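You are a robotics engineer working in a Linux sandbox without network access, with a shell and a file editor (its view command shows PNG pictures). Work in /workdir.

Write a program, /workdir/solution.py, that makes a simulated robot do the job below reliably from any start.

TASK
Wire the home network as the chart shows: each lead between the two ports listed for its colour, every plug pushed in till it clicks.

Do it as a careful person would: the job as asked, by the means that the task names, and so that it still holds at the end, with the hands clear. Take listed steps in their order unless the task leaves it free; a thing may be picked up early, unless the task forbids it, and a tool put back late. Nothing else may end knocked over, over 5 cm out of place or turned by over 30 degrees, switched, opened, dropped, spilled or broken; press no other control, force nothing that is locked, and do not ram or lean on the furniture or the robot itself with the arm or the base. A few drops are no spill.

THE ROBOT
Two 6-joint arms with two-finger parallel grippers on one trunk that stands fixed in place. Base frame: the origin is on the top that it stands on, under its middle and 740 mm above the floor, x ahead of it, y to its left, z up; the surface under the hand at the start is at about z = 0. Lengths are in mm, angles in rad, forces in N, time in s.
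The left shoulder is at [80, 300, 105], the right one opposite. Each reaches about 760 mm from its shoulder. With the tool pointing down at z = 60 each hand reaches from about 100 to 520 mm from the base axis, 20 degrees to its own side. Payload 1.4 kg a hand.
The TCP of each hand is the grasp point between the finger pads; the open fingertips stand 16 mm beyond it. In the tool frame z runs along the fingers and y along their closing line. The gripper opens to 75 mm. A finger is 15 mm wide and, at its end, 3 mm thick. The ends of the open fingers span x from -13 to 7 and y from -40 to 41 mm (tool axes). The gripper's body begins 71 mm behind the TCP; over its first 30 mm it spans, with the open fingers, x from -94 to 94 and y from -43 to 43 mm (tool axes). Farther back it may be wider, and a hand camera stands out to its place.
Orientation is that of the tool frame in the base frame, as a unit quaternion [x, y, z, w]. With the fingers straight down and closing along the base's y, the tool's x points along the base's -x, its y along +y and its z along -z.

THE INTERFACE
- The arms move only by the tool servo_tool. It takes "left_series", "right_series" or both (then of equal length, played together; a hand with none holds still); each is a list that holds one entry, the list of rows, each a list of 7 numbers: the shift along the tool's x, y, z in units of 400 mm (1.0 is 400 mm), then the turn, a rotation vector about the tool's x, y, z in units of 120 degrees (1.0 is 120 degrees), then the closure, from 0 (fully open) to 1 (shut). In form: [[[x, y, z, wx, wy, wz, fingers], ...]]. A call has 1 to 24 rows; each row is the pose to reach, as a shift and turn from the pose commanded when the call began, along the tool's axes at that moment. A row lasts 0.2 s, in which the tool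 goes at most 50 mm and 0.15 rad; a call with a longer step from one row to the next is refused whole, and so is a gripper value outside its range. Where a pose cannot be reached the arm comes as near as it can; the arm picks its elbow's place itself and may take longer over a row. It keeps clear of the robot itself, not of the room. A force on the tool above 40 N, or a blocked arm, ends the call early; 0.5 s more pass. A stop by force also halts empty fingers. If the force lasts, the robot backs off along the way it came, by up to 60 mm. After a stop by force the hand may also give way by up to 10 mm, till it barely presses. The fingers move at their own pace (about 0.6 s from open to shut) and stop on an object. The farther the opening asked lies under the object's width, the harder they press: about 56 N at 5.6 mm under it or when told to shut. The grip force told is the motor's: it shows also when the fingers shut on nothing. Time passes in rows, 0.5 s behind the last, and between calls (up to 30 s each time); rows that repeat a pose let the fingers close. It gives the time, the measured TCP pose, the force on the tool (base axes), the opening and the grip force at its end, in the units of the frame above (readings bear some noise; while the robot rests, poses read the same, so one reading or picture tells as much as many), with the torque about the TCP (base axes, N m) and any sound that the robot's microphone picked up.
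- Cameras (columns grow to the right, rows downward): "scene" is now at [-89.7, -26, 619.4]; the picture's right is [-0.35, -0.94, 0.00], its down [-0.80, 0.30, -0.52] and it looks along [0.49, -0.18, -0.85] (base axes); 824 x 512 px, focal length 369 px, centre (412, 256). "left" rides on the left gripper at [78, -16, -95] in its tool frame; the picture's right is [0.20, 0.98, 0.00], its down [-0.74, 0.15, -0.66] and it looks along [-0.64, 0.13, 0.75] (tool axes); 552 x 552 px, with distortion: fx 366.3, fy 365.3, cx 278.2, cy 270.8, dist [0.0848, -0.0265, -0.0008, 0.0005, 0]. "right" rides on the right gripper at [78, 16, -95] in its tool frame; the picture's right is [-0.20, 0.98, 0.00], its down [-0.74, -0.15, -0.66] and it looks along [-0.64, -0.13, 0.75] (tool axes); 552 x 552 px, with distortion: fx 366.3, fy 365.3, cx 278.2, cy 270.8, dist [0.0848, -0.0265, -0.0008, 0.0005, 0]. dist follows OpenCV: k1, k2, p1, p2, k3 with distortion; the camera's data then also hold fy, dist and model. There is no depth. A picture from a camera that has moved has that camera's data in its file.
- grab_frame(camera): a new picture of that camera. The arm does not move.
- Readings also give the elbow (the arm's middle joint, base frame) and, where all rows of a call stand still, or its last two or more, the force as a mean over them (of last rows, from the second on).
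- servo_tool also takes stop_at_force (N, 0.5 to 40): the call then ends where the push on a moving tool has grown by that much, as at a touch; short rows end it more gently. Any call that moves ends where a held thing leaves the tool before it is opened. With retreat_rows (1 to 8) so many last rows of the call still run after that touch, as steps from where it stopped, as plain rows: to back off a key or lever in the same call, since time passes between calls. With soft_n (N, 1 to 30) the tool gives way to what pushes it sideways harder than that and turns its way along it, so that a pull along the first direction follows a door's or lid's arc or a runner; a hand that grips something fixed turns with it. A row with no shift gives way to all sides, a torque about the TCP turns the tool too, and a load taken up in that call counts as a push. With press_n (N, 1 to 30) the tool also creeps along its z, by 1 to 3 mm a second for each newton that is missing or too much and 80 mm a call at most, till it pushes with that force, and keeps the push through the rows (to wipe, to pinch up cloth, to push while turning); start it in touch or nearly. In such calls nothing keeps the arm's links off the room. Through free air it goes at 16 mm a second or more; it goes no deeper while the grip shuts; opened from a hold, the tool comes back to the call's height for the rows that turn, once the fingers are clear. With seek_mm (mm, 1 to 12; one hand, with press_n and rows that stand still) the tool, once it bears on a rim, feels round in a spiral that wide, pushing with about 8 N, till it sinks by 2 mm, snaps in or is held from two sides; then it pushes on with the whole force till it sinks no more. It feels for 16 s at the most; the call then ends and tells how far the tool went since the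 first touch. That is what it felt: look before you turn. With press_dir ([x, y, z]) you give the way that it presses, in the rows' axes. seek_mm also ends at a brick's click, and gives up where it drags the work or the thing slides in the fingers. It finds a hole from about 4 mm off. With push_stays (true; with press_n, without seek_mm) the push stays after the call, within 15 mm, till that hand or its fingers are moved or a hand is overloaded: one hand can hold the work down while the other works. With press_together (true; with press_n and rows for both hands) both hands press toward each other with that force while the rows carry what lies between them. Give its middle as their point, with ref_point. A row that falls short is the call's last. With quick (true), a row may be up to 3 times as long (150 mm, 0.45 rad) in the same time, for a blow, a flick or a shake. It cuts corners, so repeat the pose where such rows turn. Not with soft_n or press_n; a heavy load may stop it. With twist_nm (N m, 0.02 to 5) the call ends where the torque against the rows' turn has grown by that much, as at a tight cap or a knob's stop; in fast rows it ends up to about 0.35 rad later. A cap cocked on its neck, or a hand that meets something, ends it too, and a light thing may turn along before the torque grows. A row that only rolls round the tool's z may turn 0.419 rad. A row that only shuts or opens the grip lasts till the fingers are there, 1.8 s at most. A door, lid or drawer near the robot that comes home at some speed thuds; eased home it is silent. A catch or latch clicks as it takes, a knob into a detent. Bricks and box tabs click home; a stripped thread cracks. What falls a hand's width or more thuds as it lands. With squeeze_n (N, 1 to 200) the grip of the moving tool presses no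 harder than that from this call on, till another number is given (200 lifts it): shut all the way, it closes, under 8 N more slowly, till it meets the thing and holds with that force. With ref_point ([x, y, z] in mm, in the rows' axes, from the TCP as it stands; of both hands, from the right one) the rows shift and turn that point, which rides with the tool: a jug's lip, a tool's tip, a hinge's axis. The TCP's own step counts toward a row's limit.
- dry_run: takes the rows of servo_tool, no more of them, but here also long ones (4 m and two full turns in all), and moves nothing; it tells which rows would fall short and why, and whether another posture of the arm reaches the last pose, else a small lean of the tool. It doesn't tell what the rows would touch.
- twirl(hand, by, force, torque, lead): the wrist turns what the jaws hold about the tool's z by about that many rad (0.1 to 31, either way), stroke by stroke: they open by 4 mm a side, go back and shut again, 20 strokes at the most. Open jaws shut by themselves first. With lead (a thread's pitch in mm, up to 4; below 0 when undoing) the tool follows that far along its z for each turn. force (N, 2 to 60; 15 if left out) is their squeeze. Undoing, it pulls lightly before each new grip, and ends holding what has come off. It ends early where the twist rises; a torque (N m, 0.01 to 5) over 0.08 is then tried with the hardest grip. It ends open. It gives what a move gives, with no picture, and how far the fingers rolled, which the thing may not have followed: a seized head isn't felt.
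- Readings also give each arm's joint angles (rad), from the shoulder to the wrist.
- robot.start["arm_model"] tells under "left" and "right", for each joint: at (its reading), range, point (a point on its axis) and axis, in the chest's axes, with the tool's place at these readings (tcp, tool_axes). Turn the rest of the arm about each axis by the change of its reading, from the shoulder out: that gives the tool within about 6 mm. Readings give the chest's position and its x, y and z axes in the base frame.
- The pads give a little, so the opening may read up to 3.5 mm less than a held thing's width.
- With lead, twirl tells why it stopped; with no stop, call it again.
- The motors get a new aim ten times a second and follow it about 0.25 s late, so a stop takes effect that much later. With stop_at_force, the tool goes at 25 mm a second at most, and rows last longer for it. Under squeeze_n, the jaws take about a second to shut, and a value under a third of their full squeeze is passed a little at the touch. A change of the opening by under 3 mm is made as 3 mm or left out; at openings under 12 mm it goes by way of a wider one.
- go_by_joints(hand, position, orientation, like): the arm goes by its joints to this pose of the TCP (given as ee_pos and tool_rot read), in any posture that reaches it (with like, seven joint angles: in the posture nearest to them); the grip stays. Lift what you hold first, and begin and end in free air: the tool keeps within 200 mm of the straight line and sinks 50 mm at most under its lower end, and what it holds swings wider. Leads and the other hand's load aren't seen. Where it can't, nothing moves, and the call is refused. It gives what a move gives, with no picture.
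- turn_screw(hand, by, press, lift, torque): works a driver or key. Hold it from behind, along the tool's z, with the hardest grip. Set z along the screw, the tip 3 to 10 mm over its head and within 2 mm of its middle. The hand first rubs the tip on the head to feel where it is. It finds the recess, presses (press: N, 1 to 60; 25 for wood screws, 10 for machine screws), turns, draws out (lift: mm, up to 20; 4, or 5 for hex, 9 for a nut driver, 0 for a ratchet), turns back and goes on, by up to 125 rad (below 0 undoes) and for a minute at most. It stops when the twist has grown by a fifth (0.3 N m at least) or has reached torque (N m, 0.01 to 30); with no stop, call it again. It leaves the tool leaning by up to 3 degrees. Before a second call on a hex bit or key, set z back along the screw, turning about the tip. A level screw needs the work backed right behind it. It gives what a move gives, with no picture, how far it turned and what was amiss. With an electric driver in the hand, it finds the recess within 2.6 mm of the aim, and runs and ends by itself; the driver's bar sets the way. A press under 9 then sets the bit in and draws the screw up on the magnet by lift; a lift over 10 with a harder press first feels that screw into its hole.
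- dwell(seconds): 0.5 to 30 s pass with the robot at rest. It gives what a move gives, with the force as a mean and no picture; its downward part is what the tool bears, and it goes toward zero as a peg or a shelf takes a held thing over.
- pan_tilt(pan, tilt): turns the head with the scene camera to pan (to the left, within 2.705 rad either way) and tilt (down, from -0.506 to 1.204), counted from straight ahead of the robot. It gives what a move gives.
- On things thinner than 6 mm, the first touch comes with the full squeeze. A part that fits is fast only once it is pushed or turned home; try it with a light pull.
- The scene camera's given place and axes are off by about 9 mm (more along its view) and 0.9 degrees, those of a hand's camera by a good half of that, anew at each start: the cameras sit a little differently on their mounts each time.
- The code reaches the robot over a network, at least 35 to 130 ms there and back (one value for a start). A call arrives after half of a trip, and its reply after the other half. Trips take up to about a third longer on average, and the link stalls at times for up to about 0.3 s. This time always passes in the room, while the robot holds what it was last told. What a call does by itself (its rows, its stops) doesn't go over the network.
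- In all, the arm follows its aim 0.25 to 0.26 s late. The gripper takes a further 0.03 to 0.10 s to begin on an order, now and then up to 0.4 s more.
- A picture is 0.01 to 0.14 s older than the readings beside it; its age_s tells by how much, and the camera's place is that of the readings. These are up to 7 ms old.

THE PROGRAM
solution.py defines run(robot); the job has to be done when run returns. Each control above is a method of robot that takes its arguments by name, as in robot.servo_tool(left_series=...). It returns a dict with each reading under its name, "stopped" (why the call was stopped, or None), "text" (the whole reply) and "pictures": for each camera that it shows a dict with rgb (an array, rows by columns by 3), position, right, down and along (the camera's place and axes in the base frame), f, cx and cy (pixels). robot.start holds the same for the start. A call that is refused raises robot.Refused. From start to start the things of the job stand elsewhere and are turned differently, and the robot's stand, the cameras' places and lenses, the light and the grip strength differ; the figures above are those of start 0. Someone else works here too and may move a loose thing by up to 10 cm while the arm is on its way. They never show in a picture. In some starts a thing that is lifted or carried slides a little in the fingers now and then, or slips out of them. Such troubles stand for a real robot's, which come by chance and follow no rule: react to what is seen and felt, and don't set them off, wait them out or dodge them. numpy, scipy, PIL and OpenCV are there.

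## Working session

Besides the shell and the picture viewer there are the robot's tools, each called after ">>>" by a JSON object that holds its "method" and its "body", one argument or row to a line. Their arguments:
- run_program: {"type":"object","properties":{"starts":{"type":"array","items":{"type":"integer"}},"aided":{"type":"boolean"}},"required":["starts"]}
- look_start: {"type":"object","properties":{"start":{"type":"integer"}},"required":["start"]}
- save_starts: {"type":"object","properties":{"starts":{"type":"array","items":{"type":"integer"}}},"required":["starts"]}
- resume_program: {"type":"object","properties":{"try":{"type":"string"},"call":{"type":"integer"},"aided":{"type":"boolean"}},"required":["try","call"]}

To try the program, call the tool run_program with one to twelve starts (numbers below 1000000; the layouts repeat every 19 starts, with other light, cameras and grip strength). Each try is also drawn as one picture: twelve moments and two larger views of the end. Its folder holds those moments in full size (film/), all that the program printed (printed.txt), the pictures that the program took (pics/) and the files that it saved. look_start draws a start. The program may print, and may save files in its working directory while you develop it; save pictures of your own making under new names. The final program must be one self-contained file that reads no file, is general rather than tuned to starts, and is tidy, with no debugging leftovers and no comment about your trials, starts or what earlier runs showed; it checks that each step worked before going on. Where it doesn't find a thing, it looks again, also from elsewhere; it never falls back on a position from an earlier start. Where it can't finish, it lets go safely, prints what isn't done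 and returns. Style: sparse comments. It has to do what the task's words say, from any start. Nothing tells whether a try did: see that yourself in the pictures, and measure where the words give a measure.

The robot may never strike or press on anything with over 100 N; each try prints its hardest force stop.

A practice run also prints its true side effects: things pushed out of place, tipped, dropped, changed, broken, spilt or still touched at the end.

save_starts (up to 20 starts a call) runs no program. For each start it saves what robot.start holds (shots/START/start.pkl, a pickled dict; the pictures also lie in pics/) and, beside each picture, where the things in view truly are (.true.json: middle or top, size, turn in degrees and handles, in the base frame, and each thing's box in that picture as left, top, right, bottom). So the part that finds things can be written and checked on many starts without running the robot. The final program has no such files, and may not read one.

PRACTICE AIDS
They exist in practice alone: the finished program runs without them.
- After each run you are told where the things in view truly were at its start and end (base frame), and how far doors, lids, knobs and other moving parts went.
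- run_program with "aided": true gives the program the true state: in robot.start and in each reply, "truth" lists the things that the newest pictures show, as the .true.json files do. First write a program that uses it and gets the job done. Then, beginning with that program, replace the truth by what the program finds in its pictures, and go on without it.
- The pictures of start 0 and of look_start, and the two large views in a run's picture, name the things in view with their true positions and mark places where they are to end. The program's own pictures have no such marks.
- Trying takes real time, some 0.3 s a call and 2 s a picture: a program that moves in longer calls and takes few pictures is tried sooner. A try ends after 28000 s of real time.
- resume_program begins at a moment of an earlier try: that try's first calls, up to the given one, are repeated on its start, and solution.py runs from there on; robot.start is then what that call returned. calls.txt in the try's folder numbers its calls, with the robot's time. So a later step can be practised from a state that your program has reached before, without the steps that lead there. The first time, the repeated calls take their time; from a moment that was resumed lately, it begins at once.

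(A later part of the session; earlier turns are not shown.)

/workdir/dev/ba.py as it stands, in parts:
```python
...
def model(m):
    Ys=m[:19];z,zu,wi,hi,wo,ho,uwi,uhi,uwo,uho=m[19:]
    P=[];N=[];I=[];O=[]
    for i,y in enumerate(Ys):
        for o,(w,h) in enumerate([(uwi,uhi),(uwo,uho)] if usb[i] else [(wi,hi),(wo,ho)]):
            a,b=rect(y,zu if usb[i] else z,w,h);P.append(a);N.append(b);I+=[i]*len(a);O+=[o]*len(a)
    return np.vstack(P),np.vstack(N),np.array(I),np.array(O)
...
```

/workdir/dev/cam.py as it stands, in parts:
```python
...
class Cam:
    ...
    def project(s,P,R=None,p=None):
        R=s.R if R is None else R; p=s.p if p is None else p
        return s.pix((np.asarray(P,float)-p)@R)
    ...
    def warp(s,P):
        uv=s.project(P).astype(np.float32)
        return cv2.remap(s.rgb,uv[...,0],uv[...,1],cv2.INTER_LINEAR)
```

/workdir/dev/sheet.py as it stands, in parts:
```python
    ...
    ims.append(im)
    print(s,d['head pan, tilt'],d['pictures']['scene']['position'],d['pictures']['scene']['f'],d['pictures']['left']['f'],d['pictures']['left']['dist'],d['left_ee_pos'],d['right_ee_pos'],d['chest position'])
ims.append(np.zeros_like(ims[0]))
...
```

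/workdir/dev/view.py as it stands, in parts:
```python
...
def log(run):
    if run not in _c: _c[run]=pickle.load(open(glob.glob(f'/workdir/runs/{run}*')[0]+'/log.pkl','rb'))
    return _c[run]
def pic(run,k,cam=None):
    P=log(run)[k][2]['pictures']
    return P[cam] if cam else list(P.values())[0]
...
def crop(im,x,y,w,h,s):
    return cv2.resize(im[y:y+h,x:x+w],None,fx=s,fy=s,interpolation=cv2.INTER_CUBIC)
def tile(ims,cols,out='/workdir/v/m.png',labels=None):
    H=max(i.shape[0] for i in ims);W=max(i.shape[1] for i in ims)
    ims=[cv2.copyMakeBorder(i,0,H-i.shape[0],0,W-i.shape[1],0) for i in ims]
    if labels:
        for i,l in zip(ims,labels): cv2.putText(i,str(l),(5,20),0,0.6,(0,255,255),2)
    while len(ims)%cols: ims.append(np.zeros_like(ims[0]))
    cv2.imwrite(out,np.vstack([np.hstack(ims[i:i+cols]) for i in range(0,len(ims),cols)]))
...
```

```bash
cd /workdir/dev; python3 - <<'E'
from view import *
from cam import *
L=log('007')
c=Cam(pic('007',4)); r=L[3][2]
R=Rot.from_quat(r['left_tool_rot']).as_matrix();p=np.array(r['left_ee_pos'])
c.p=R.T@(c.p-p)-[4.7,3.45,-2.2];c.R=R.T@c.R
ims=[]
for k,sg,w in [(4,1,74.9),(4,-1,74.9),(6,1,49),(8,1,23.1)]:
    c.rgb=Cam(pic('007',k)).rgb
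    z,x=np.meshgrid(np.arange(-70,30,.2),np.arange(30,-50,-.2),indexing='ij')
    im=c.warp(np.stack([x,0*x+sg*w/2,z],-1))[:,:,::-1].copy();im=(255*(im/255.)**.6).astype(np.uint8)
    for A in range(-70,50,10):
        u=int((30-A)/.2); cv2.line(im,(u,490),(u,500),(0,0,255)); cv2.putText(im,str(A),(u-10,488),0,.35,(0,0,255))
        v=int((A+70)/.2); cv2.line(im,(0,v),(10,v),(0,0,255)); cv2.putText(im,str(A),(10,v+3),0,.35,(0,0,255))
    ims.append(im)
tile(ims,4)
E
```

```text
(no output)
```

View /workdir/v/m.png

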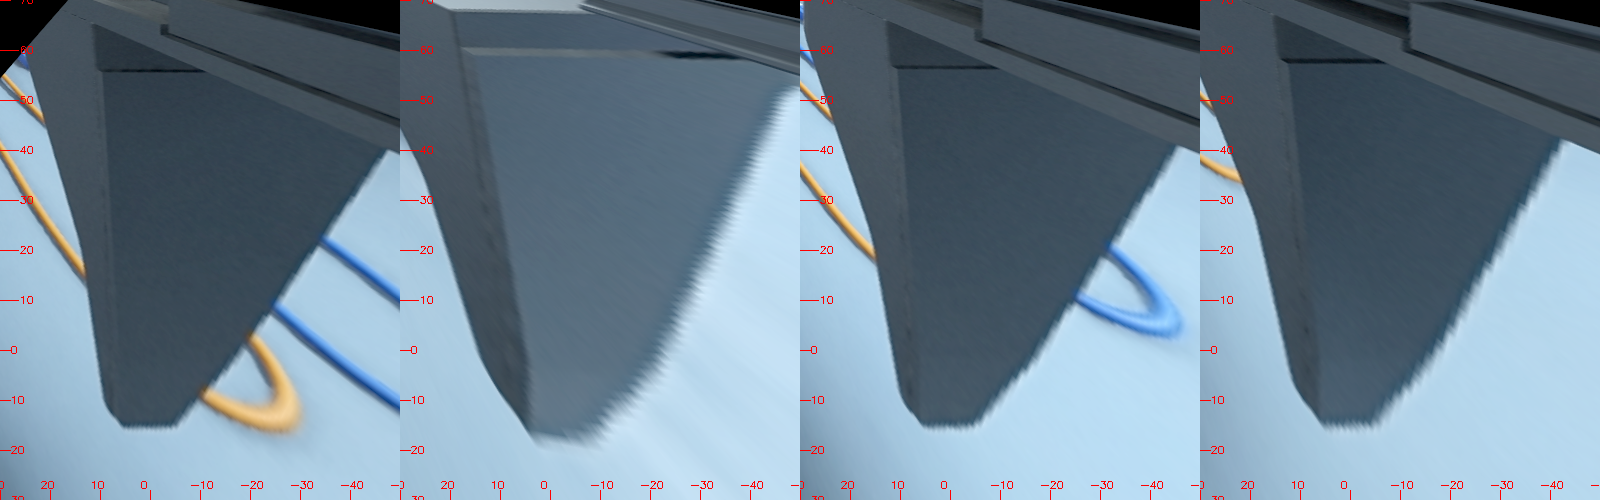

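```bash
cd /workdir/dev; cat > ba2.py <<'E'
from view import *
from cam import *
from scipy.ndimage import gaussian_filter1d
np.set_printoptions(precision=2,suppress=True,linewidth=200)
ks,X,m=pickle.load(open('ba.pkl','rb'))
def cam(k):
    c=Cam(pic('004',k));x=X[ks.index(k)];c.R=Rot.from_rotvec(x[:3]).as_matrix()@c.R;c.p=c.p+x[3:];c.f=c.rgb.astype(np.float32);return c
def box(lo,hi,eye,r=0,skipx=None):
    P=[];T=[];N=[]
    lo=np.array(lo,float)+r;hi=np.array(hi,float)-r
    for a in range(3):
        b,c=(a+1)%3,(a+2)%3
        for sb in(-1,1):
            for sc in(-1,1):
                p=np.zeros(3);p[b]=hi[b] if sb>0 else lo[b];p[c]=hi[c] if sc>0 else lo[c]
                if ((eye-p)[b]*sb>0)==((eye-p)[c]*sc>0):continue
                t=np.eye(3)[a];n=np.cross(t,eye-p);n/=np.linalg.norm(n)
                if n[b]*sb+n[c]*sc<0:n=-n
                for s in np.linspace(.15,.85,7):
                    q=p.copy();q[a]=lo[a]+s*(hi[a]-lo[a]);P.append(q+n*r);T.append(t);N.append(n)
    return np.array(P),np.array(T),np.array(N)
def hidden(P,eye,lo,hi):
    d=eye-P;a=(np.array(lo)-P)/d;b=(np.array(hi)-P)/d
    return np.maximum(np.minimum(a,b).max(1),0)<np.maximum(a,b).min(1)
def plug(d,eye):
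    ln,wn,hn,lb,wb,hb,r=d
    lo,hi=[-ln-lb,-wb/2,-hb/2],[-ln,wb/2,hb/2]
    a=box([-ln,-wn/2,-hn/2],[0,wn/2,hn/2],eye);b=box(lo,hi,eye,r)
    ok=np.r_[~hidden(a[0],eye,np.array(lo)-.5,np.array(hi)+.5),~hidden(b[0],eye,[-60,-4.5,-4.5],[-ln-lb-.5,4.5,4.5])&~((b[0][:,0]>-ln-1.5)&(abs(b[0][:,1])<3)&(b[0][:,2]>0))]
    return [np.vstack([x,y]) for x,y in zip(a,b)]+[ok]
def meas(c,P,T,N,rng):
    uv=c.project(P); t=c.project(P+T*.1)-uv; n=np.c_[t[:,1],-t[:,0]]; n/=np.linalg.norm(n,axis=1)[:,None]
    s=np.arange(-rng,rng+.01,.25); Q=(uv[:,None]+n[:,None]*s[:,None]).astype(np.float32)
    pr=cv2.remap(c.f,Q[...,0],Q[...,1],1)
    d=np.linalg.norm(gaussian_filter1d(pr,2.5,axis=1,order=1,mode='nearest'),axis=2)*4
    k=d.argmax(1); ok=(k>0)&(k<len(s)-1)&(d.max(1)>12)&(uv>4).all(1)&(uv<547).all(1)
    kk=np.clip(k,1,len(s)-2);i=np.arange(len(k));a,b,e=d[i,kk-1],d[i,kk],d[i,kk+1]
    return uv+n*(s[kk]+.125*(a-e)/(a-2*b+e-1e-9))[:,None],n,ok
import sys
if sys.argv[1]=='rj':
    tips=np.array([[441,300.5,7],[445.5,262,7],[450,171,3],[452,132.5,3],[418,83.7,-3],[416,45.5,-3],[410,8.5,-8],[405,-29.5,-8],[459,-63,25],[475,-98,25]],float)
    true=np.array([[419,305,7],[424,265,7],[429,173,3],[431,133,3],[396,84,-3],[394,44,-3],[388,8,-8],[383,-32,-8],[441,-82,25],[458,-118,25]],float)
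    d=np.array([11.5,11.2,7.7,22.5,13.4,11.5,1.]);use=[2,4,6,8,10,12,14,16,18,20,22,24,26,28];z0=5.8
else:
    tips=np.array([[437,-311,19],[450,-346.5,19]],float);d=np.array([10,11.5,4.3,20,14.5,8,1.]);use=[34,36,38,40,42];z0=4
C=[cam(k) for k in use]
def TP(v):return Rot.from_euler('z',v[2],degrees=True).as_matrix(),np.array([v[0],v[1],v[3]])
tips=np.c_[tips,np.full(len(tips),z0)]
for it,rng in enumerate([5,4,3,3,2,2,2]):
    M=[]
    for i,v in enumerate(tips):
        R,p=TP(v)
        for c in C:
            eye=R.T@(c.p-p);uv=c.project(p)
            if not(40<uv[0]<510 and 350<uv[1]<520 and np.linalg.norm(eye)<230):continue
            P,T,N,ok=plug(d,eye);q,n,o=meas(c,P@R.T+p,T@R.T,N@R.T,rng);ok&=o&(P[:,2]>-d[5]/2+1.3)|o&ok&(it<0)
            M.append((i,c,eye,q[ok],n[ok],ok))
    def res(v):
        dd=v[:7];tt=v[7:].reshape(-1,4);r=[]
        for i,c,eye,q,n,ok in M:
            R,p=TP(tt[i]);P=plug(dd,eye)[0]
            r.append(((c.project(P[ok]@R.T+p)-q)*n).sum(1)/.3 if len(P)==len(ok) else 0*q[:,0])
        r.append((tt[:,3]-dd[5]/2)*3);r.append([(dd[6]-1)*5])
        return np.concatenate(r)
    v=np.r_[d,tips.ravel()];r0=res(v);J=np.array([(res(v+1e-5*e)-r0)/1e-5 for e in np.eye(len(v))]).T
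    dv=np.zeros(len(v))
    for q in range(10):
        w=1/(1+((r0+J@dv)/(3 if it<3 else 1.5))**2);w[-len(tips)-1:]=1
        dv=-np.linalg.solve(J.T@(J*w[:,None])+1*np.eye(len(v)),J.T@(w*r0))
    v+=dv;d=v[:7];tips=v[7:].reshape(-1,4);print(len(M),np.median(abs(r0))*.3,d)
print(tips)
if sys.argv[1]=='rj':
    tt=true[:,:2]+24.5*np.c_[np.cos(np.radians(true[:,2])),np.sin(np.radians(true[:,2]))]
    a=tips[:,0]+1j*tips[:,1];b=tt[:,0]+1j*tt[:,1];A=np.c_[a,np.ones(len(a))];s=np.linalg.lstsq(A,b,rcond=None)[0]
    print('scale',abs(s[0]),np.degrees(np.angle(s[0])),s[0]*(487-2j)+s[1],A@s-b,d*abs(s[0]))
ims=[]
for i,c,eye,q,n,ok in M[::max(1,len(M)//8)][:8]:
    R,p=TP(tips[i]);uv=c.project(plug(d,eye)[0]@R.T+p);x,y=(uv.mean(0)-50).astype(int);x=max(x,0)
    im=crop(c.rgb[:,:,::-1],x,y,100,100,4)
    for u in uv: cv2.circle(im,tuple(np.round((u-[x,y]+.5)*4-.5).astype(int)),1,(255,0,255),-1)
    ims.append(im)
tile(ims,4,out=f'/workdir/v/{sys.argv[1]}.png')
E
python3 ba2.py rj; python3 ba2.py usb; python3 -c "
import cv2,numpy as np
a=cv2.imread('../v/rj.png');b=cv2.imread('../v/usb.png');cv2.imwrite('../v/m.png',np.vstack([a,b[:400]]))"
```

```text
31 1.303534131497136 [12.55 11.35  7.89 22.68 13.47 11.2   0.88]
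31 0.2627035463229083 [12.63 11.37  7.86 22.72 13.47 11.32  0.92]
31 0.23049695789815489 [12.64 11.39  7.83 22.8  13.48 11.42  1.  ]
31 0.2242860645055809 [12.7  11.42  7.77 22.74 13.45 11.31  0.93]
31 0.211024675518285 [12.69 11.43  7.76 22.77 13.45 11.37  0.99]
31 0.20591577515005668 [12.7  11.43  7.76 22.74 13.45 11.35  0.97]
31 0.20669019408522743 [12.7  11.43  7.76 22.76 13.45 11.36  0.98]
[[ 441.    300.5     7.      5.68]
 [ 445.5   262.      7.      5.68]
 [ 449.66  170.78   -3.04    5.56]
 [ 452.07  133.93    2.32    5.24]
 [ 419.83   83.54   -3.29    4.44]
 [ 417.85   44.96   -2.97    4.35]
 [ 412.05    8.06   -8.2     4.41]
 [ 406.79  -30.31   -8.1     4.34]
 [ 461.13  -65.34   25.32    4.06]
 [ 475.9  -100.07   24.84    5.07]]
scale 1.0385018363128877 -0.12444831278562717 (490.7572678211298-6.116451357072656j) [ 0.35+0.15j -0.06+0.16j -1.1 -0.88j -0.67+0.84j  0.73+0.15j  0.59+0.09j  0.68-0.09j  0.14+0.08j  0.55-0.19j -1.19-0.29j] [13.19 11.87  8.06 23.64 13.97 11.79  1.01]
5 2.0439922828227313 [ 8.17 12.39  3.57 18.18 16.41  7.85  1.4 ]
5 0.6046601284419977 [ 7.31 12.37  3.45 19.79 16.71  7.29  1.68]
5 0.4799573393538482 [ 7.24 12.29  3.59 20.57 16.6   7.04  1.47]
5 0.5064353658817684 [ 7.23 12.34  3.52 21.14 16.64  7.09  1.44]
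5 0.4092552885413211 [ 7.21 12.31  3.57 20.89 16.67  6.93  1.28]
5 0.42133832722902753 [ 7.21 12.3   3.59 20.96 16.43  6.79  1.15]
5 0.46034388430416606 [ 7.32 12.29  3.61 21.   16.06  6.87  1.01]
[[ 437.45 -311.44   21.45    3.55]
 [ 450.03 -346.8    21.75    4.37]]
```

View /workdir/v/m.png

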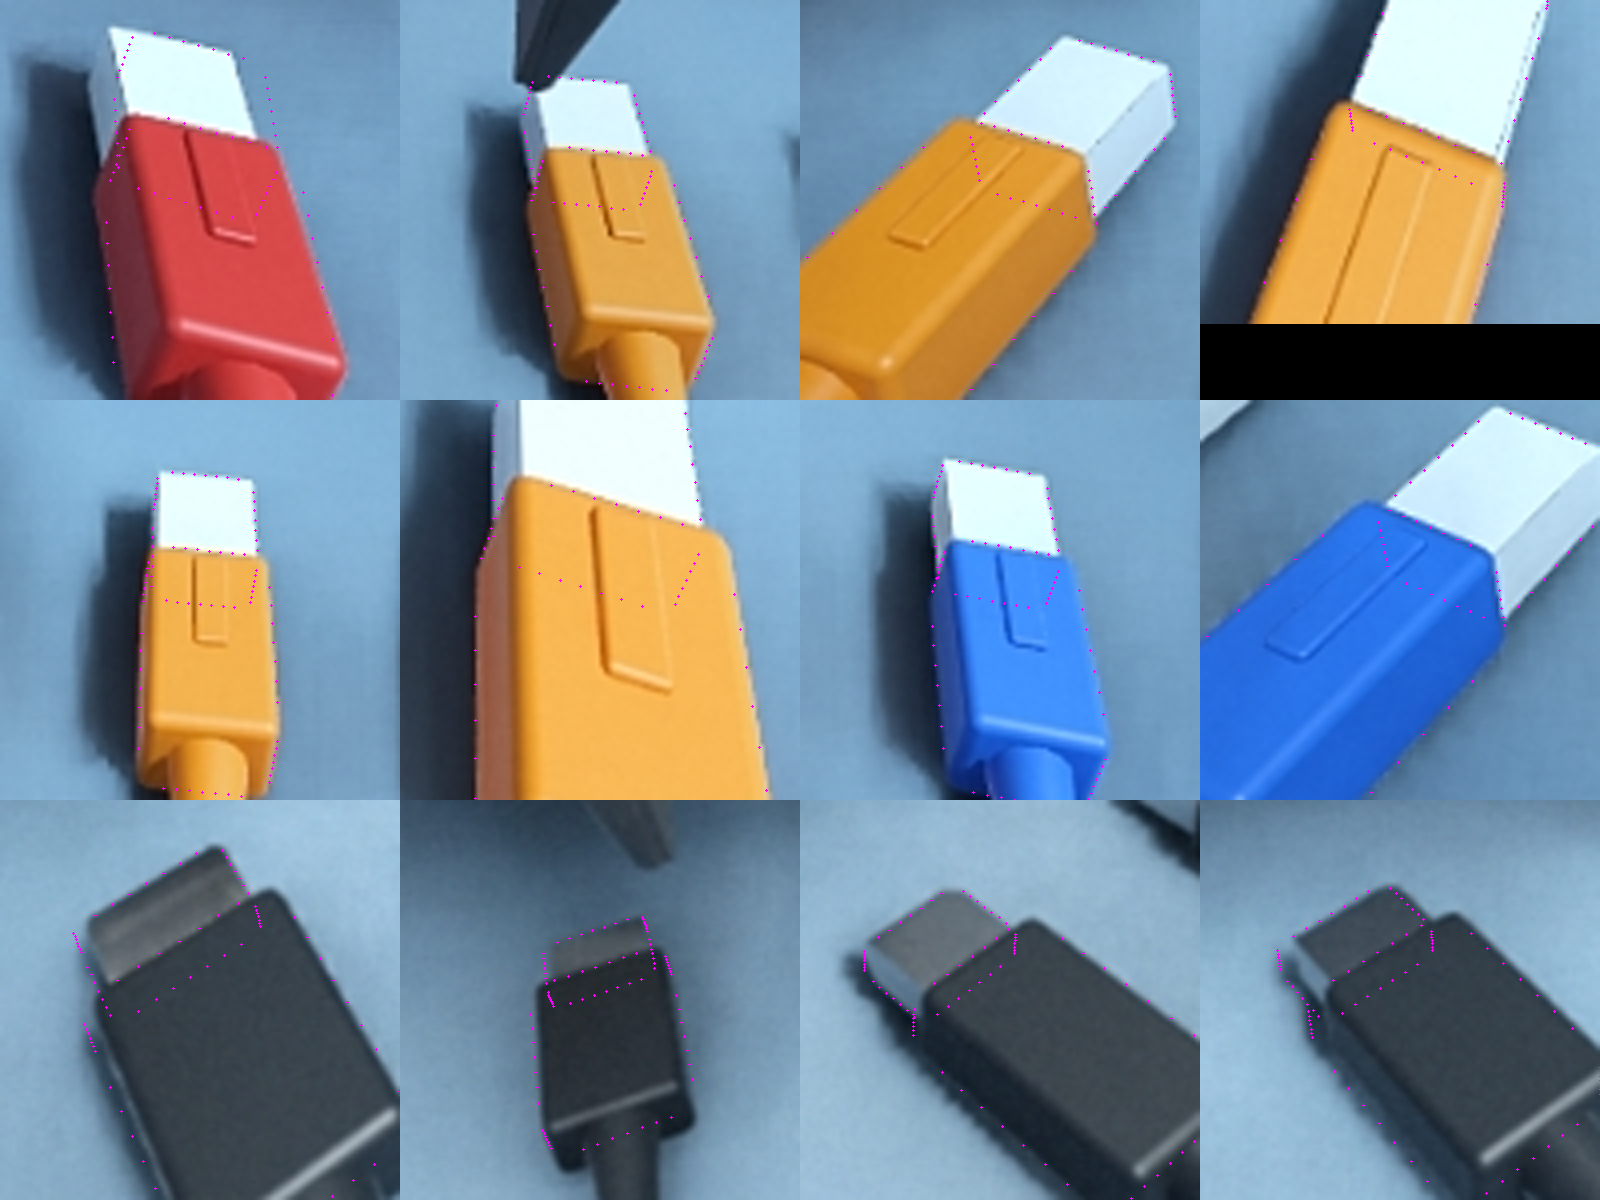

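```bash
mkdir -p /workdir/src; cd /workdir/src; cat > a_geom.py <<'E'
"""Wires the home network: nine leads, each between the two ports that the chart lists.

Lengths are in mm. Poses are 4x4 matrices. The row frame stands on the table under the middle
of the switch's face: x into the devices, y to the left, z up. A plug's frame is at the tip of
its nose: x the way it points, z toward its latch.
"""
import cv2
import numpy as np
from scipy.ndimage import gaussian_filter1d
from scipy.spatial.transform import Rotation

CHART = {
    "red": ("modem LAN", "firewall WAN"),
    "yellow": ("firewall LAN", "switch 1"),
    "green": ("switch 3", "panel B"),
    "orange": ("switch 4", "panel A"),
    "blue": ("switch 5", "panel D"),
    "pink": ("switch 6", "panel E"),
    "purple": ("switch 7", "panel C"),
    "teal": ("switch 8", "server LAN"),
    "black": ("server USB", "backup USB"),
}

# The equipment: each port's y, and each device's left and right y, height and colour.
PORTS = {
    "modem LAN": 289.8, "firewall WAN": 215.4, "firewall LAN": 179.1,
    **{f"switch {i + 1}": 109.2 - 31.2 * i for i in range(8)},
    **{f"panel {c}": -173.0 - 31.2 * i for i, c in enumerate("ABCDE")},
    "server LAN": -360.8, "server USB": -397.1, "backup USB": -467.8,
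}
DEVICES = {
    "modem": (323.0, 256.0, 54.0, (215, 215, 215)),
    "firewall": (246.0, 148.0, 54.0, (190, 35, 35)),
    "switch": (137.0, -137.0, 54.0, (30, 70, 160)),
    "panel": (-148.0, -323.0, 54.0, (30, 30, 32)),
    "server": (-333.0, -425.0, 83.0, (115, 120, 128)),
    "backup": (-435.0, -501.0, 54.0, (200, 200, 205)),
}
PORT_Z = 27.0
PORT_FRAME = (18.7, 16.8)
PORT_HOLE = {False: (13.0, 9.0), True: (13.1, 5.5)}

DEG = np.pi / 180


def unit(v):
    v = np.asarray(v, float)
    return v / np.maximum(np.linalg.norm(v, axis=-1, keepdims=True), 1e-12)


def pose(rot=None, pos=(0, 0, 0)):
    T = np.eye(4)
    if rot is not None:
        T[:3, :3] = rot
    T[:3, 3] = pos
    return T


def shift(x=0.0, y=0.0, z=0.0):
    return pose(None, (x, y, z))


def twist(v):
    """The pose of a six-vector: shift, then rotation vector."""
    return pose(cv2.Rodrigues(np.asarray(v[3:6], float))[0], v[:3])


def untwist(T):
    return np.r_[T[:3, 3], Rotation.from_matrix(T[:3, :3]).as_rotvec()]


def turn(yaw=0.0, pitch=0.0, roll=0.0):
    return pose(Rotation.from_euler("ZYX", [yaw, pitch, roll]).as_matrix())


def angles(T):
    return Rotation.from_matrix(T[:3, :3]).as_euler("ZYX")


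def inv(T):
    return pose(T[:3, :3].T, -T[:3, :3].T @ T[:3, 3])


def carry(T, points):
    return np.asarray(points, float) @ T[:3, :3].T + T[:3, 3]


def wrap(a):
    return (a + np.pi) % (2 * np.pi) - np.pi


def sample(image, uv):
    flat = np.asarray(uv, np.float32).reshape(-1, uv.shape[-2], 2)
    out = cv2.remap(image, flat, None, cv2.INTER_LINEAR, borderMode=cv2.BORDER_REPLICATE)
    return out.reshape(uv.shape[:-1] + image.shape[2:])


class View:
    """A picture, turned upright, with its lens and the camera's pose in the frame in use."""

    def __init__(self, picture):
        self.rgb = np.asarray(picture["rgb"])
        self.size = np.array(self.rgb.shape[1::-1])
        self.focal = np.array([picture["f"], picture.get("fy", picture["f"])], float)
        self.centre = np.array([picture["cx"], picture["cy"]], float)
        self.dist = np.array(picture.get("dist", np.zeros(5)), float)
        axes = np.array([picture["right"], picture["down"], picture["along"]], float).T
        if "dist" in picture:
            self.rgb = self.rgb[::-1, ::-1]
            self.centre = self.size - 1 - self.centre
            self.dist = self.dist * [1, 1, -1, -1, 1]
            axes = axes * [-1, -1, 1]
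        self.rgb = np.ascontiguousarray(self.rgb, np.float32)
        self.told = pose(Rotation.from_matrix(axes).as_matrix(), picture["position"])
        self.T = self.told
        self.hand = np.zeros(self.rgb.shape[:2], np.uint8)

    def pixels(self, X):
        depth = np.maximum(X[..., 2], 1.0)
        x, y = X[..., 0] / depth, X[..., 1] / depth
        k1, k2, p1, p2, k3 = self.dist
        r2 = np.minimum(x * x + y * y, 1.6)
        gain = 1 + r2 * (k1 + r2 * (k2 + r2 * k3))
        u = x * gain + 2 * p1 * x * y + p2 * (r2 + 2 * x * x)
        v = y * gain + 2 * p2 * x * y + p1 * (r2 + 2 * y * y)
        return np.stack([u, v], -1) * self.focal + self.centre

    def project(self, points):
        return self.pixels(carry(inv(self.T), points))

    def on_plane(self, uv, z):
        K = np.array([[self.focal[0], 0, self.centre[0]], [0, self.focal[1], self.centre[1]], [0, 0, 1]])
        xy = cv2.undistortPoints(np.asarray(uv, float).reshape(-1, 1, 2), K, self.dist)[:, 0]
        rays = np.c_[xy, np.ones(len(xy))] @ self.T[:3, :3].T
        return self.T[:3, 3] + rays * ((z - self.T[2, 3]) / np.minimum(rays[:, 2], -1e-3))[:, None]

    def shows(self, uv, margin=3):
        inside = ((uv > margin) & (uv < self.size - 1 - margin)).all(-1)
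        at = np.clip(np.round(uv), 0, self.size - 1).astype(int)
        return inside & (self.hand[at[..., 1], at[..., 0]] == 0)
E
cat > b_edges.py <<'E'


# ---------------------------------------------------------------- fitting outlines to a picture

class Outline:
    """Points on a thing's edges, each with the edge's direction, the way outward and a kind."""

    def __init__(self):
        self.parts = []

    def line(self, a, b, out, kind, count):
        a, b = np.asarray(a, float), np.asarray(b, float)
        steps = np.linspace(0.12, 0.88, count)[:, None]
        each = np.ones((count, 1))
        self.parts.append(np.hstack([a + steps * (b - a), each * unit(b - a), each * out, each * kind]))

    def array(self):
        return np.vstack(self.parts)


def across(view, T, edges):
    """Where the edge points fall in the picture, and the outward normals there."""
    uv = view.pixels(carry(T, edges[:, :3]))
    along = view.pixels(carry(T, edges[:, :3] + 0.1 * edges[:, 3:6])) - uv
    out = view.pixels(carry(T, edges[:, :3] + 0.1 * edges[:, 6:9])) - uv
    normal = unit(along[:, ::-1] * [1, -1])
    return uv, normal * np.where((normal * out).sum(1) < 0, -1, 1)[:, None]


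def fit_outline(view, T, outline, respond, prior, sigma, reaches, pivot=None, noise=0.45):
    """Refines T (thing to camera) by its edges.

    The prior pose has the spread sigma along the axes of pivot, a frame of the thing.
    Gives the pose, its information about pivot, the edge points in view and which of them fit.
    """
    pivot = np.eye(4) if pivot is None else pivot
    back = inv(pivot)
    weight = np.diag(1 / np.asarray(sigma, float) ** 2)
    x = untwist(inv(prior @ pivot) @ T @ pivot)
    info, edges, good = weight, np.zeros((0, 10)), np.zeros(0, bool)
    for reach in reaches:
        edges = outline(T)
        uv, normal = across(view, T, edges)
        seen = view.shows(uv) & view.shows(uv + 2 * normal) & view.shows(uv - 2 * normal)
        edges, uv, normal = edges[seen], uv[seen], normal[seen]
        good = np.zeros(len(edges), bool)
        if len(edges) < 6:
            break
        steps = np.arange(-reach - 3, reach + 3.01, 0.5)
        strength = respond(view, uv[:, None] + normal[:, None] * steps[:, None], edges[:, 9].astype(int))
        strength, steps = strength[:, 5:-5], steps[5:-5]
        peak = (strength[:, 1:-1] >= strength[:, :-2]) & (strength[:, 1:-1] > strength[:, 2:])
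        merit = peak * strength[:, 1:-1] * np.exp(-0.5 * (steps[1:-1] / reach) ** 2)
        k, rows = merit.argmax(1) + 1, np.arange(len(edges))
        a, b, c = strength[rows, k - 1], strength[rows, k], strength[rows, k + 1]
        found = (merit.max(1) > 0) & (b > 1)
        offset = steps[k] + 0.25 * np.clip((a - c) / np.minimum(a - 2 * b + c, -1e-9), -1, 1)
        target = (uv * normal).sum(1) + offset

        def misfit(v):
            return (view.pixels(carry(prior @ pivot @ twist(v) @ back, edges[:, :3])) * normal).sum(1) - target

        r = misfit(x)
        J = np.array([(misfit(x + 1e-4 * e) - r) / 1e-4 for e in np.eye(6)]).T
        dx = np.zeros(6)
        for scale in np.geomspace(reach, max(0.5, reach / 4), 6):
            w = found * np.minimum(b / 3, 1) / (1 + ((r + J @ dx) / scale) ** 2) ** 2 / noise ** 2
            info = J.T @ (J * w[:, None]) + weight
            dx = -np.linalg.solve(info, J.T @ (w * r) + weight @ x)
        x = x + dx
        good = found & (np.abs(r + J @ dx) < 0.9)
        T = prior @ pivot @ twist(x) @ back
    return T, info, edges, good


def slope(values):
    """Change per pixel along profiles that are sampled every half pixel."""
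    return 2 * gaussian_filter1d(values, 1.2, axis=1, order=1, mode="nearest")


# ---------------------------------------------------------------- the row of devices

HOLE, FRAME, CASE = range(3)


def row_outline():
    o = Outline()
    for name, y in PORTS.items():
        shapes = [(HOLE, PORT_HOLE["USB" in name])]
        if name.split()[0] not in ("modem", "backup"):
            shapes.append((FRAME, PORT_FRAME))
        for kind, (w, h) in shapes:
            for s in (-1, 1):
                z = PORT_Z + s * h / 2
                o.line((0, y - w / 2, z), (0, y + w / 2, z), (0, 0, s), kind, 5)
                side = y + s * w / 2
                o.line((0, side, PORT_Z - h / 2), (0, side, PORT_Z + h / 2), (0, s, 0), kind, 4)
    return o.array()


ROW_EDGES = row_outline()


def row_response(view, uv, kind):
    light = np.log(sample(view.rgb, uv).mean(-1) + 25)
    return slope(light) * np.where(kind == HOLE, 1, -1)[:, None] / 0.035


def face_features(rgb):
    light = cv2.GaussianBlur(np.log(rgb.mean(-1) + 25), (0, 0), 0.9)
    dz, dy = np.gradient(light)
    share = rgb / (rgb.sum(-1, keepdims=True) + 30)
    red = np.clip((share[..., 0] - 0.4) / 0.12, 0, 1)
    blue = np.clip((share[..., 2] - 0.45) / 0.08, 0, 1)
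    return np.dstack([np.tanh(dy * 8), np.tanh(dz * 8), 0.3 * (2 * red - 1), 0.3 * (2 * blue - 1)]).astype(np.float32)


def face_template():
    """The row's face at 1 mm a pixel, from y = 340 and z = 60 on."""
    image = np.full((240, 3440, 3), (70, 85, 100), np.float32)

    def paint(y, z, w, h, colour):
        corner = np.round(4 * np.array([340.5 - y - w / 2, 60.5 - z - h / 2])).astype(int)
        image[max(corner[1], 0):corner[1] + round(4 * h), corner[0]:corner[0] + round(4 * w)] = colour

    for left, right, height, colour in DEVICES.values():
        paint((left + right) / 2, 35, left - right, 70, colour)
    for name, y in PORTS.items():
        paint(y, PORT_Z, *PORT_FRAME, (170, 175, 180))
        paint(y, PORT_Z, *PORT_HOLE["USB" in name], (30, 32, 35))
    return face_features(cv2.resize(image, None, fx=0.25, fy=0.25, interpolation=cv2.INTER_AREA))


FACE = face_template()


def search_row(view, guesses, reach):
    """The camera pose in the row frame that fits best, from guesses shifted in y and z."""
    z, y = np.meshgrid(np.arange(60 + reach[1], -reach[1], -1.0), np.arange(340 + reach[0], -520 - reach[0], -1.0),
                       indexing="ij")
    grid = np.dstack([0 * y, y, z])
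    best = (-np.inf, None)
    for T in guesses:
        X = carry(inv(T), grid)
        uv = view.pixels(X)
        valid = view.shows(uv) & (X[..., 2] > 40)
        seen = face_features(sample(view.rgb, uv)) * valid[..., None]
        score = cv2.matchTemplate(seen, FACE, cv2.TM_CCORR)
        _, top, _, (du, dv) = cv2.minMaxLoc(score)
        if top > best[0]:
            best = (top, shift(0, du - reach[0], dv - reach[1]) @ T)
    return best[1]


def fit_row(view, start, prior, sigma, pivot, reaches, skip=()):
    """The camera pose in the row frame, by the ports' edges. Pivot is a frame of the camera."""
    free = np.ones(len(ROW_EDGES), bool)
    for name in skip:
        free &= np.abs(ROW_EDGES[:, 1] - PORTS[name]) > 12
    edges = ROW_EDGES[free & (carry(inv(start), ROW_EDGES[:, :3])[:, 2] > 40)]
    T, info, edges, good = fit_outline(view, inv(start), lambda T: edges, row_response, inv(prior), sigma, reaches,
                                       prior @ pivot)
    return inv(T), info, edges, good
E
cat > c_kin.py <<'E'


# ---------------------------------------------------------------- kinematics

JOINTS = [0, 1, 3, 4, 5, 6]


class Chain:
    def __init__(self, model, chest):
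        self.at = np.array(model["at"])[JOINTS]
        self.points = np.array(model["point"])[JOINTS] + chest
        self.axes = unit(np.array(model["axis"])[JOINTS])
        self.limits = np.array(model["range"])[JOINTS]
        self.tool = pose(Rotation.from_matrix(np.array(model["tool_axes"]).T).as_matrix(), model["tcp"] + chest)

    def forward(self, q):
        """The tool's pose and the Jacobian at the TCP."""
        T, axes, points = np.eye(4), [], []
        for axis, point, angle in zip(self.axes, self.points, q - self.at):
            axes.append(T[:3, :3] @ axis)
            points.append(carry(T, point))
            rot = cv2.Rodrigues(axis * angle)[0]
            T = T @ pose(rot, point - rot @ point)
        T = T @ self.tool
        axes = np.array(axes)
        return T, np.vstack([np.cross(axes, T[:3, 3] - np.array(points)).T, axes.T])

    def inverse(self, T, q):
        """The joint angles for a pose, and how far they fall short of it."""
        scale = np.array([1, 1, 1, 150, 150, 150.0])
        for _ in range(50):
            now, J = self.forward(q)
            miss = scale * np.r_[T[:3, 3] - now[:3, 3], Rotation.from_matrix(T[:3, :3] @ now[:3, :3].T).as_rotvec()]
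            if np.linalg.norm(miss) < 0.01:
                break
            J = J * scale[:, None]
            step = np.linalg.solve(J.T @ J + 20 * np.eye(6), J.T @ miss)
            q = np.clip(q + step * min(1, 0.4 / np.abs(step).max()), *self.limits.T)
        return q, np.linalg.norm(miss)
E
cat > ../dev/build.sh <<'E'
cd /workdir; cat src/*.py > dev/sol.py
E
sh ../dev/build.sh; cd ../dev; cat > an3.py <<'E'
from sol import *
from view import log,pic,tile
from scipy.optimize import least_squares
import pickle,time
np.set_printoptions(precision=2,suppress=True,linewidth=200)
ROW=pose(None,(490.8,-6.1,0))
D={}
for run in ['004','005','006']:
    L=log(run);r={}
    for k,(n,kw,rep) in enumerate(L):
        r.update(rep)
        if n!='grab_frame' or kw['camera']=='scene':continue
        h=kw['camera'];v=View(pic(run,k));g=inv(ROW)@v.told
        t=time.time()
        T=search_row(v,[g@twist([0,0,dz,0,0,0])@inv(g)@pose(None,g[:3,3])@turn(yw*DEG,0,0)@pose(g[:3,:3]) for yw in(-3,0,3) for dz in(0,6)],(30,20))
        T,info,e,good=fit_row(v,T,g,[15,15,15,.06,.06,.06],np.eye(4),[5,4,3,2,2,1.5])
        q=np.array(r[h+'_joint angles'])[JOINTS]
        D.setdefault(h,[]).append((run,k,q,v.told,T,info,good.sum(),len(good),np.array(r[h+'_ft_force'])))
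pickle.dump(D,open('an3.pkl','wb'))
print(time.time()-t)
E
python3 an3.py; cat > an4.py <<'E'
from sol import *
from view import log
from scipy.optimize import least_squares
import pickle
np.set_printoptions(precision=1,suppress=True,linewidth=200)
ROW=pose(None,(490.8,-6.1,0))
D=pickle.load(open('an3.pkl','rb'));st=log('004')[0][2]
for h in D:
    ch=Chain(st['arm_model'][h],np.array(st['chest position']))
    M=inv(ch.forward(D[h][0][2])[0])@D[h][0][3]
    def pred(x,d):
        T0=ch.forward(d[2])[0]
        return inv(ROW)@twist(x[:6])@ch.forward(d[2]+x[6:12])[0]@inv(T0)@d[3]@twist(x[12:18])
    def res(x):
        r=[untwist(inv(pred(x,d))@d[4])/[1,1,1,.005,.005,.005] for d in D[h] if d[0]=='004']
        return np.r_[np.concatenate(r),x/np.r_[[3]*3,[.005]*3,[.04]*6,[4]*3,[.008]*3]]
    x=least_squares(res,np.zeros(18),loss='soft_l1').x
    print(h,'base',x[:3],x[3:6]/DEG,'joints',x[6:12]/DEG,'mount',x[12:15],x[15:]/DEG)
    for d in D[h]:
        P=pred(x,d);tip=inv(M)@[0,0,16,1]
        if d[0]=='005' and d[1]%4>1 and d[1]<85:continue
        print(d[0],d[1],d[6],d[7],'tip err',(d[4]@tip-P@tip)[:3],'rot',untwist(d[4]@inv(P))[3:]/DEG,'F',d[8])
E
python3 an4.py
```

```text
0.124847412109375
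left base [0.1 3.4 3.2] [-0.3 -0.8  0. ] joints [-0.2  1.6  0.2 -1.2 -0.1  3.2] mount [ 4.  -2.3 -1.1] [ 0.1  0.1 -0. ]
004 2 87 123 tip err [-0.  -0.9  1.8] rot [-0.3  0.3 -0.1] F [ 5.3 -0.7  1.5]
004 4 78 90 tip err [ 0.5 -0.4  0.3] rot [-0.3 -0.  -0.4] F [ 4.8 -0.6 -0.1]
004 6 141 188 tip err [-1.6 -0.1  0.3] rot [ 0.2 -0.5  0.6] F [ 3.5 -0.8 -0.3]
004 8 149 182 tip err [-0.3  0.2  0.5] rot [-0.1 -0.1 -0.1] F [-3.3  2.9 -0.1]
004 10 170 266 tip err [-0.1  0.6 -0.5] rot [ 0.  -0.1  0.1] F [ 0.8 -0.2 -2.8]
004 12 184 241 tip err [-0.1  0.5  0.1] rot [-0.1 -0.2 -0. ] F [-5.1  2.5 -2.2]
004 14 280 337 tip err [ 0.1  0.4 -0.2] rot [ 0.  -0.1  0.2] F [-5.   3.9 -2. ]
004 16 216 278 tip err [0.3 0.6 0.1] rot [-0.   0.1  0. ] F [-5.4  5.  -1.4]
004 18 191 312 tip err [-0.2  0.3 -0.5] rot [ 0.1 -0.2  0.2] F [-3.1  2.9 -2. ]
004 20 226 288 tip err [0.4 0.2 0. ] rot [-0.   0.3  0. ] F [-6.1  7.4 -2.6]
004 22 290 361 tip err [0.2 0.1 0. ] rot [0.1 0.  0.2] F [-6.7  8.3 -3.4]
004 24 179 216 tip err [ 0.2  0.1 -0.5] rot [0.1 0.1 0. ] F [ 6.3 -4.   1. ]
004 26 200 216 tip err [-0.6 -1.4 -0.2] rot [ 0.1 -0.1 -0.2] F [-2.8  0.4 -1.7]
004 28 204 217 tip err [-0.4 -1.6  0.6] rot [ 0.1 -0.4 -0. ] F [-6.7  3.2 -1.4]
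004 30 188 209 tip err [ 0.8  0.3 -0.4] rot [ 0.   0.7 -0. ] F [ 6.7 -2.8  0.2]
004 32 32 90 tip err [5.3 5.7 4. ] rot [-1.3  1.3 -1.4] F [-0.8 -0.7 -2.1]
005 5 241 258 tip err [-0.1  0.5  0.8] rot [-0.2  0.  -0. ] F [-0.7  0.6  1.4]
005 9 237 257 tip err [0.3 0.5 1.1] rot [-0.2  0.2  0. ] F [0.6 0.6 2.8]
005 13 232 256 tip err [0.3 0.5 0.7] rot [-0.2  0.1  0. ] F [ 0.2 -0.1  1.8]
005 17 210 254 tip err [0.4 0.5 0.8] rot [-0.2  0.2  0. ] F [-0.3  1.5  1.8]
005 21 181 250 tip err [0.5 0.5 0.8] rot [-0.2  0.   0. ] F [-0.8  0.2  1.6]
005 28 165 244 tip err [-0.3 -0.3  0.7] rot [-0.2  0.2 -0.1] F [-0.3 -0.2 -0.2]
005 32 172 247 tip err [-0.6 -1.2 -0.1] rot [-0.  -0.  -0.2] F [-0.2 -0.8  0.3]
005 36 167 242 tip err [-1.5 -0.8 -0.1] rot [-0.   0.1 -0.3] F [-1.4  0.6 -1.6]
005 40 185 245 tip err [-1.  -1.1  0. ] rot [ 0.   0.3 -0.3] F [-1.7 -0.5 -3. ]
005 44 202 245 tip err [-1.2 -1.2 -0.5] rot [ 0.1  0.1 -0.3] F [ 0.5 -0.6 -2.2]
005 48 218 243 tip err [-1.2 -1.3 -0.3] rot [ 0.1  0.1 -0.3] F [-0.1 -0.7 -2.1]
005 52 224 243 tip err [-1.3 -1.3 -0.8] rot [ 0.1 -0.1 -0.3] F [ 0.6 -1.  -1.8]
005 56 230 242 tip err [-1.3 -1.3 -0.2] rot [ 0.1 -0.2 -0.3] F [ 0.2 -1.5 -2.4]
005 61 232 243 tip err [-0.   0.2 -0. ] rot [0.  0.2 0.1] F [-0.8  0.6 -2. ]
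005 65 233 246 tip err [0.1 0.2 0.4] rot [-0.1 -0.  -0. ] F [-0.7  0.7 -0.4]
005 69 235 249 tip err [0.2 0.5 0.3] rot [-0.1 -0.1  0. ] F [ 2.8 -1.4  1.4]
005 73 237 253 tip err [-0.   0.4  0.5] rot [-0.1 -0.2 -0.1] F [ 1.1 -0.5  1.5]
005 77 236 256 tip err [0.5 0.6 0.4] rot [-0.2 -0.1 -0. ] F [-0.9  1.4  2.3]
005 81 226 257 tip err [0.6 0.8 0.6] rot [-0.2  0.1  0. ] F [0.6 1.5 2.5]
005 87 252 252 tip err [-1.5 -1.7 -0.1] rot [ 0.1 -0.2 -0.2] F [-1.2  0.5 -1.9]
005 92 217 255 tip err [0.5 0.3 0.9] rot [-0.2  0.2 -0. ] F [0.  0.5 0.9]
005 97 253 253 tip err [-1.7 -1.8 -0. ] rot [ 0.2 -0.2 -0.2] F [ 0.9 -0.9 -0.8]
005 102 225 255 tip err [0.3 0.5 0.5] rot [-0.2 -0.  -0. ] F [1.  0.4 1.9]
006 3 57 57 tip err [ 0.7 -2.2  1.8] rot [-0.2  0.4 -0.5] F [-5.4 -0.3 -0.7]
006 6 54 54 tip err [ 0.6 -2.6  1.9] rot [ 0.1  0.2 -0. ] F [-5.9 -0.4 -1. ]
006 10 54 54 tip err [-0.3 -3.   2.2] rot [0.2 0.4 0. ] F [-11.8  -1.3   0.5]
006 14 53 54 tip err [-1.1 -2.8  2.6] rot [0.1 0.6 0.1] F [-15.   -0.3   3.4]
006 18 53 54 tip err [-1.9 -3.   2.8] rot [ 0.   0.7 -0. ] F [-19.4  -0.6   3.8]
006 22 52 54 tip err [-3.  -3.2  3.3] rot [0.1 1.  0.1] F [-24.7  -0.8   2.9]
006 23 50 54 tip err [-3.  -3.3  3.4] rot [0.1 1.  0.1] F [-24.7  -0.8   2.9]
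006 25 75 75 tip err [ 0.3 -2.9  2.1] rot [0.1 0.5 0.1] F [ 5.3 -0.7  0.9]
right base [13.3 -7.2  1.4] [-0.  -1.7  0.1] joints [ 0.1  0.3  2.4 -0.7  0.2  3.1] mount [-3.5  5.   0.3] [ 0.1 -0.3  0.2]
004 34 137 270 tip err [-0.6  1.7 -2.6] rot [ 0.5 -0.5  0.1] F [4.8 0.4 1.8]
004 36 140 146 tip err [-0.7  0.8 -0.9] rot [ 0.1  1.3 -0.3] F [ 4.9 -1.6  0.7]
004 38 74 234 tip err [-8.2 29.9  5.8] rot [-0.5  0.4 -0.9] F [ 5.2 -1.   0.1]
004 40 172 224 tip err [-1.1 -0.3 -0.1] rot [ 0.4  0.4 -0. ] F [0.8 0.1 1.3]
004 42 168 266 tip err [-0.   1.7 -0.3] rot [0.3 0.3 0. ] F [4.7 0.8 0.3]
004 44 118 252 tip err [ -0.9 -30.6  -0.9] rot [ 0.3 -0.3  0.1] F [-7.  -1.8 -1.7]
004 46 216 278 tip err [-0.5  2.1 -0.1] rot [0.2 0.3 0.2] F [2.  0.6 0.6]
004 48 132 229 tip err [ -1.1 -30.2  -1.4] rot [-0.  -0.2 -0.2] F [-4.8 -3.3  0. ]
004 50 193 299 tip err [-1.5  2.8 -2.2] rot [ 0.  -0.8  0.1] F [4.  2.8 1.1]
004 52 190 271 tip err [-1.8  1.1 -1.5] rot [-0.   0.1  0. ] F [-6.1 -3.  -1.4]
004 54 210 322 tip err [-1.7  2.6 -1.8] rot [-0.1 -0.2  0.2] F [3.5 2.9 1.3]
004 56 191 272 tip err [ -2.1 -29.9  -2.3] rot [-0.1  0.3  0.1] F [-5.2 -4.7 -1.7]
004 58 202 314 tip err [ -1.6 -29.4  -2.8] rot [-0.3 -0.2 -0.1] F [4.8 3.4 0.7]
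004 60 18 465 tip err [15.2 -7.7  9. ] rot [ 0.8 -2.3  0.3] F [0.4 1.6 2.6]
```

```bash
cd /workdir/dev; cat > fing.py <<'E'
from sol import *
from view import log,pic,tile,crop
import pickle
np.set_printoptions(precision=1,suppress=True,linewidth=200)
def outline(m,w,eye):
    x1,z1,x2,bx1,bt1,bz1,bx2,bt2,t0,nx=m
    o=Outline()
    for s in(1,-1):
        P=lambda x,t,z:(x,s*(w/2+t),z)
        if (eye[1]-s*w/2)*s<-3:
            o.line(P(5,0,16),P(-5,0,16),(0,0,1),0,6)
            o.line(P(-5,0,16),P(x1,0,z1),(-1,0,0),0,8)
            o.line(P(x1,0,z1),P(x2,0,-38),(-1,0,0),0,10)
        elif (eye[1]-s*w/2)*s>3 and w>10:
            o.line(P(5,0,16),P(nx,0,-45),(0,-s,0),0,14)
        o.line(P(5,0,16),P(5,t0,16),(1,0,1),0,4)
        o.line(P(5,t0,16),P(bx1,bt1,bz1),(0,s,0),0,10)
        o.line(P(bx1,bt1,bz1),P(bx2,bt2,-45),(0,s,0),0,10)
    return o.array()
def resp(view,uv,kind):
    rgb=sample(view.rgb,uv)
    return slope(np.log(rgb.max(-1)+25))/0.05
def nominal(r,h,v): return inv(pose(Rotation.from_quat(r[h+'_tool_rot']).as_matrix(),r[h+'_ee_pos']))@v.told
m=np.array([-16,0,-40,6,7,-12,9,19,2.2,7.])
S=[]
for s in range(19):
    d=pickle.load(open(f'../shots/{s}/start.pkl','rb'))
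    for h in('left','right'):
        v=View(d['pictures'][h]);S.append([(s,h),nominal(d,h,v),[(v,74.9)]])
L=log('007')
for i,h,ks in[(0,'left',[4,6,8,10]),(1,'right',[17,19,21,23])]:
    S[i][2]=[(View(pic('007',k)),L[k-1][2][h+'_width']) for k in ks]
X=[]
for (s,h),M,vs in S:
    v,w=vs[0];best=(-1e9,)
    gy,gx=np.gradient(cv2.GaussianBlur(np.log(v.rgb.max(-1)+25),(0,0),1.5));G=np.dstack([gx,gy])
    for dz in range(-9,10,3):
        T=shift(0,0,dz)@inv(M);e=outline(m,w,M[:3,3]);uv,n=across(v,T,e)
        D=np.mgrid[-36:37,-36:37].reshape(2,-1).T
        sc=np.tanh(10*(sample(G,uv+D[:,None])*n).sum(-1)).sum(1)
        if sc.max()>best[0]:best=(sc.max(),shift(*(D[sc.argmax()]*115/366),0)@T)
    X.append(untwist(M@best[1]))
X=np.array(X)
for it,reach in enumerate([6,5,4,3,3,2,2,1.5]):
    obs=[]
    for i,(_,M,vs) in enumerate(S):
        for v,w in vs:
            T=inv(M)@twist(X[i]);e=outline(m,w,M[:3,3]);uv,n=across(v,T,e)
            st=np.arange(-reach-3,reach+3.01,.5);g=resp(v,uv[:,None]+n[:,None]*st[:,None],0)[:,5:-5];st=st[5:-5]
            k=g.argmax(1);ok=(k>0)&(k<len(st)-1)&(g.max(1)>1)&v.shows(uv);k=np.clip(k,1,len(st)-2);r=np.arange(len(k));a,b,c=g[r,k-1],g[r,k],g[r,k+1]
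            obs.append((i,v,w,n,(uv*n).sum(1)+st[k]+.25*np.clip((a-c)/np.minimum(a-2*b+c,-1e-9),-1,1),ok*(3 if len(vs)>1 else 1)))
    def res(x):
        mm=x[:10];XX=x[10:].reshape(-1,6)
        r=[((v.pixels(carry(inv(S[i][1])@twist(XX[i]),outline(mm,w,S[i][1][:3,3])[:,:3]))*n).sum(1)-t)*ok/.5 for i,v,w,n,t,ok in obs]
        return np.r_[np.concatenate(r),(XX/[5,5,5,.012,.012,.012]).ravel()]
    x=np.r_[m,X.ravel()];r0=res(x);J=np.array([(res(x+1e-5*e)-r0)/1e-5 for e in np.eye(len(x))]).T;dx=0*x
    for q in range(8):
        w=1/(1+((r0+J@dx)/(reach*1.5))**2)**2;w[-X.size:]=1
        dx=-np.linalg.solve(J.T@(J*w[:,None])+np.eye(len(x))*.3,J.T@(w*r0))
    x+=dx;m=x[:10];X=x[10:].reshape(-1,6);print(np.median(abs(r0[r0!=0]))*.5,m)
for j in(0,1): print(X[j::2].mean(0)*[1,1,1,57,57,57],X[j::2].std(0)*[1,1,1,57,57,57])
print(X[:2]*[1,1,1,57,57,57])
ims=[]
for i,v,w,n,t,ok in [obs[j] for j in(0,2,6,11,14,21)]:
    uv=across(v,inv(S[i][1])@twist(X[i]),outline(m,w,S[i][1][:3,3]))[0]
    im=crop(v.rgb[:,:,::-1].astype(np.uint8),60,120,440,260,1.2)
    for u in uv: cv2.circle(im,tuple(np.round((u-[60,120]+.5)*1.2-.5).astype(int)),1,(255,0,255),-1)
    ims.append(im)
tile(ims,3)
E
time python3 fing.py
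```

```text
1.630290076136589 [-15.2   5.7 -43.7   7.4   6.4 -13.3   8.5  19.    2.8  -3.4]
0.4391709826886654 [-16.1   4.5 -44.3   7.3   6.4 -13.3   8.2  19.1   2.8 -16. ]
0.3554712384939194 [-16.2   4.2 -44.6   7.3   6.4 -13.3   8.   19.1   2.8 -24.6]
0.31933943927288055 [-16.3   4.1 -44.8   7.2   6.3 -13.2   7.9  19.2   2.8 -29.7]
0.2960941729647434 [-16.4   4.1 -44.9   7.2   6.4 -13.2   7.8  19.2   2.8 -33.1]
0.2785220518708229 [-16.1   4.3 -45.3   7.2   6.4 -13.1   7.7  19.3   2.8 -34.3]
0.24256134699337545 [-15.9   4.6 -45.5   7.1   6.4 -13.    7.7  19.3   2.8 -34.5]
0.22917814552783966 [-16.    4.6 -45.7   7.1   6.4 -13.1   7.6  19.3   2.8 -34.2]
[ 3.2 -0.7 -0.7 -0.2  0.3 -0.1] [5.1 3.4 4.7 0.4 0.3 0.4]
[ 0.7  0.6 -0.8  0.8 -0.2  0.5] [4.3 2.4 5.2 0.5 0.8 0.6]
[[ 4.8  3.4 -1.8 -0.4  0.9 -0.5]
 [ 2.  -2.1 -1.5  0.6  0.9  0.2]]
real	0m27.073s
user	0m27.626s
sys	0m1.256s
```

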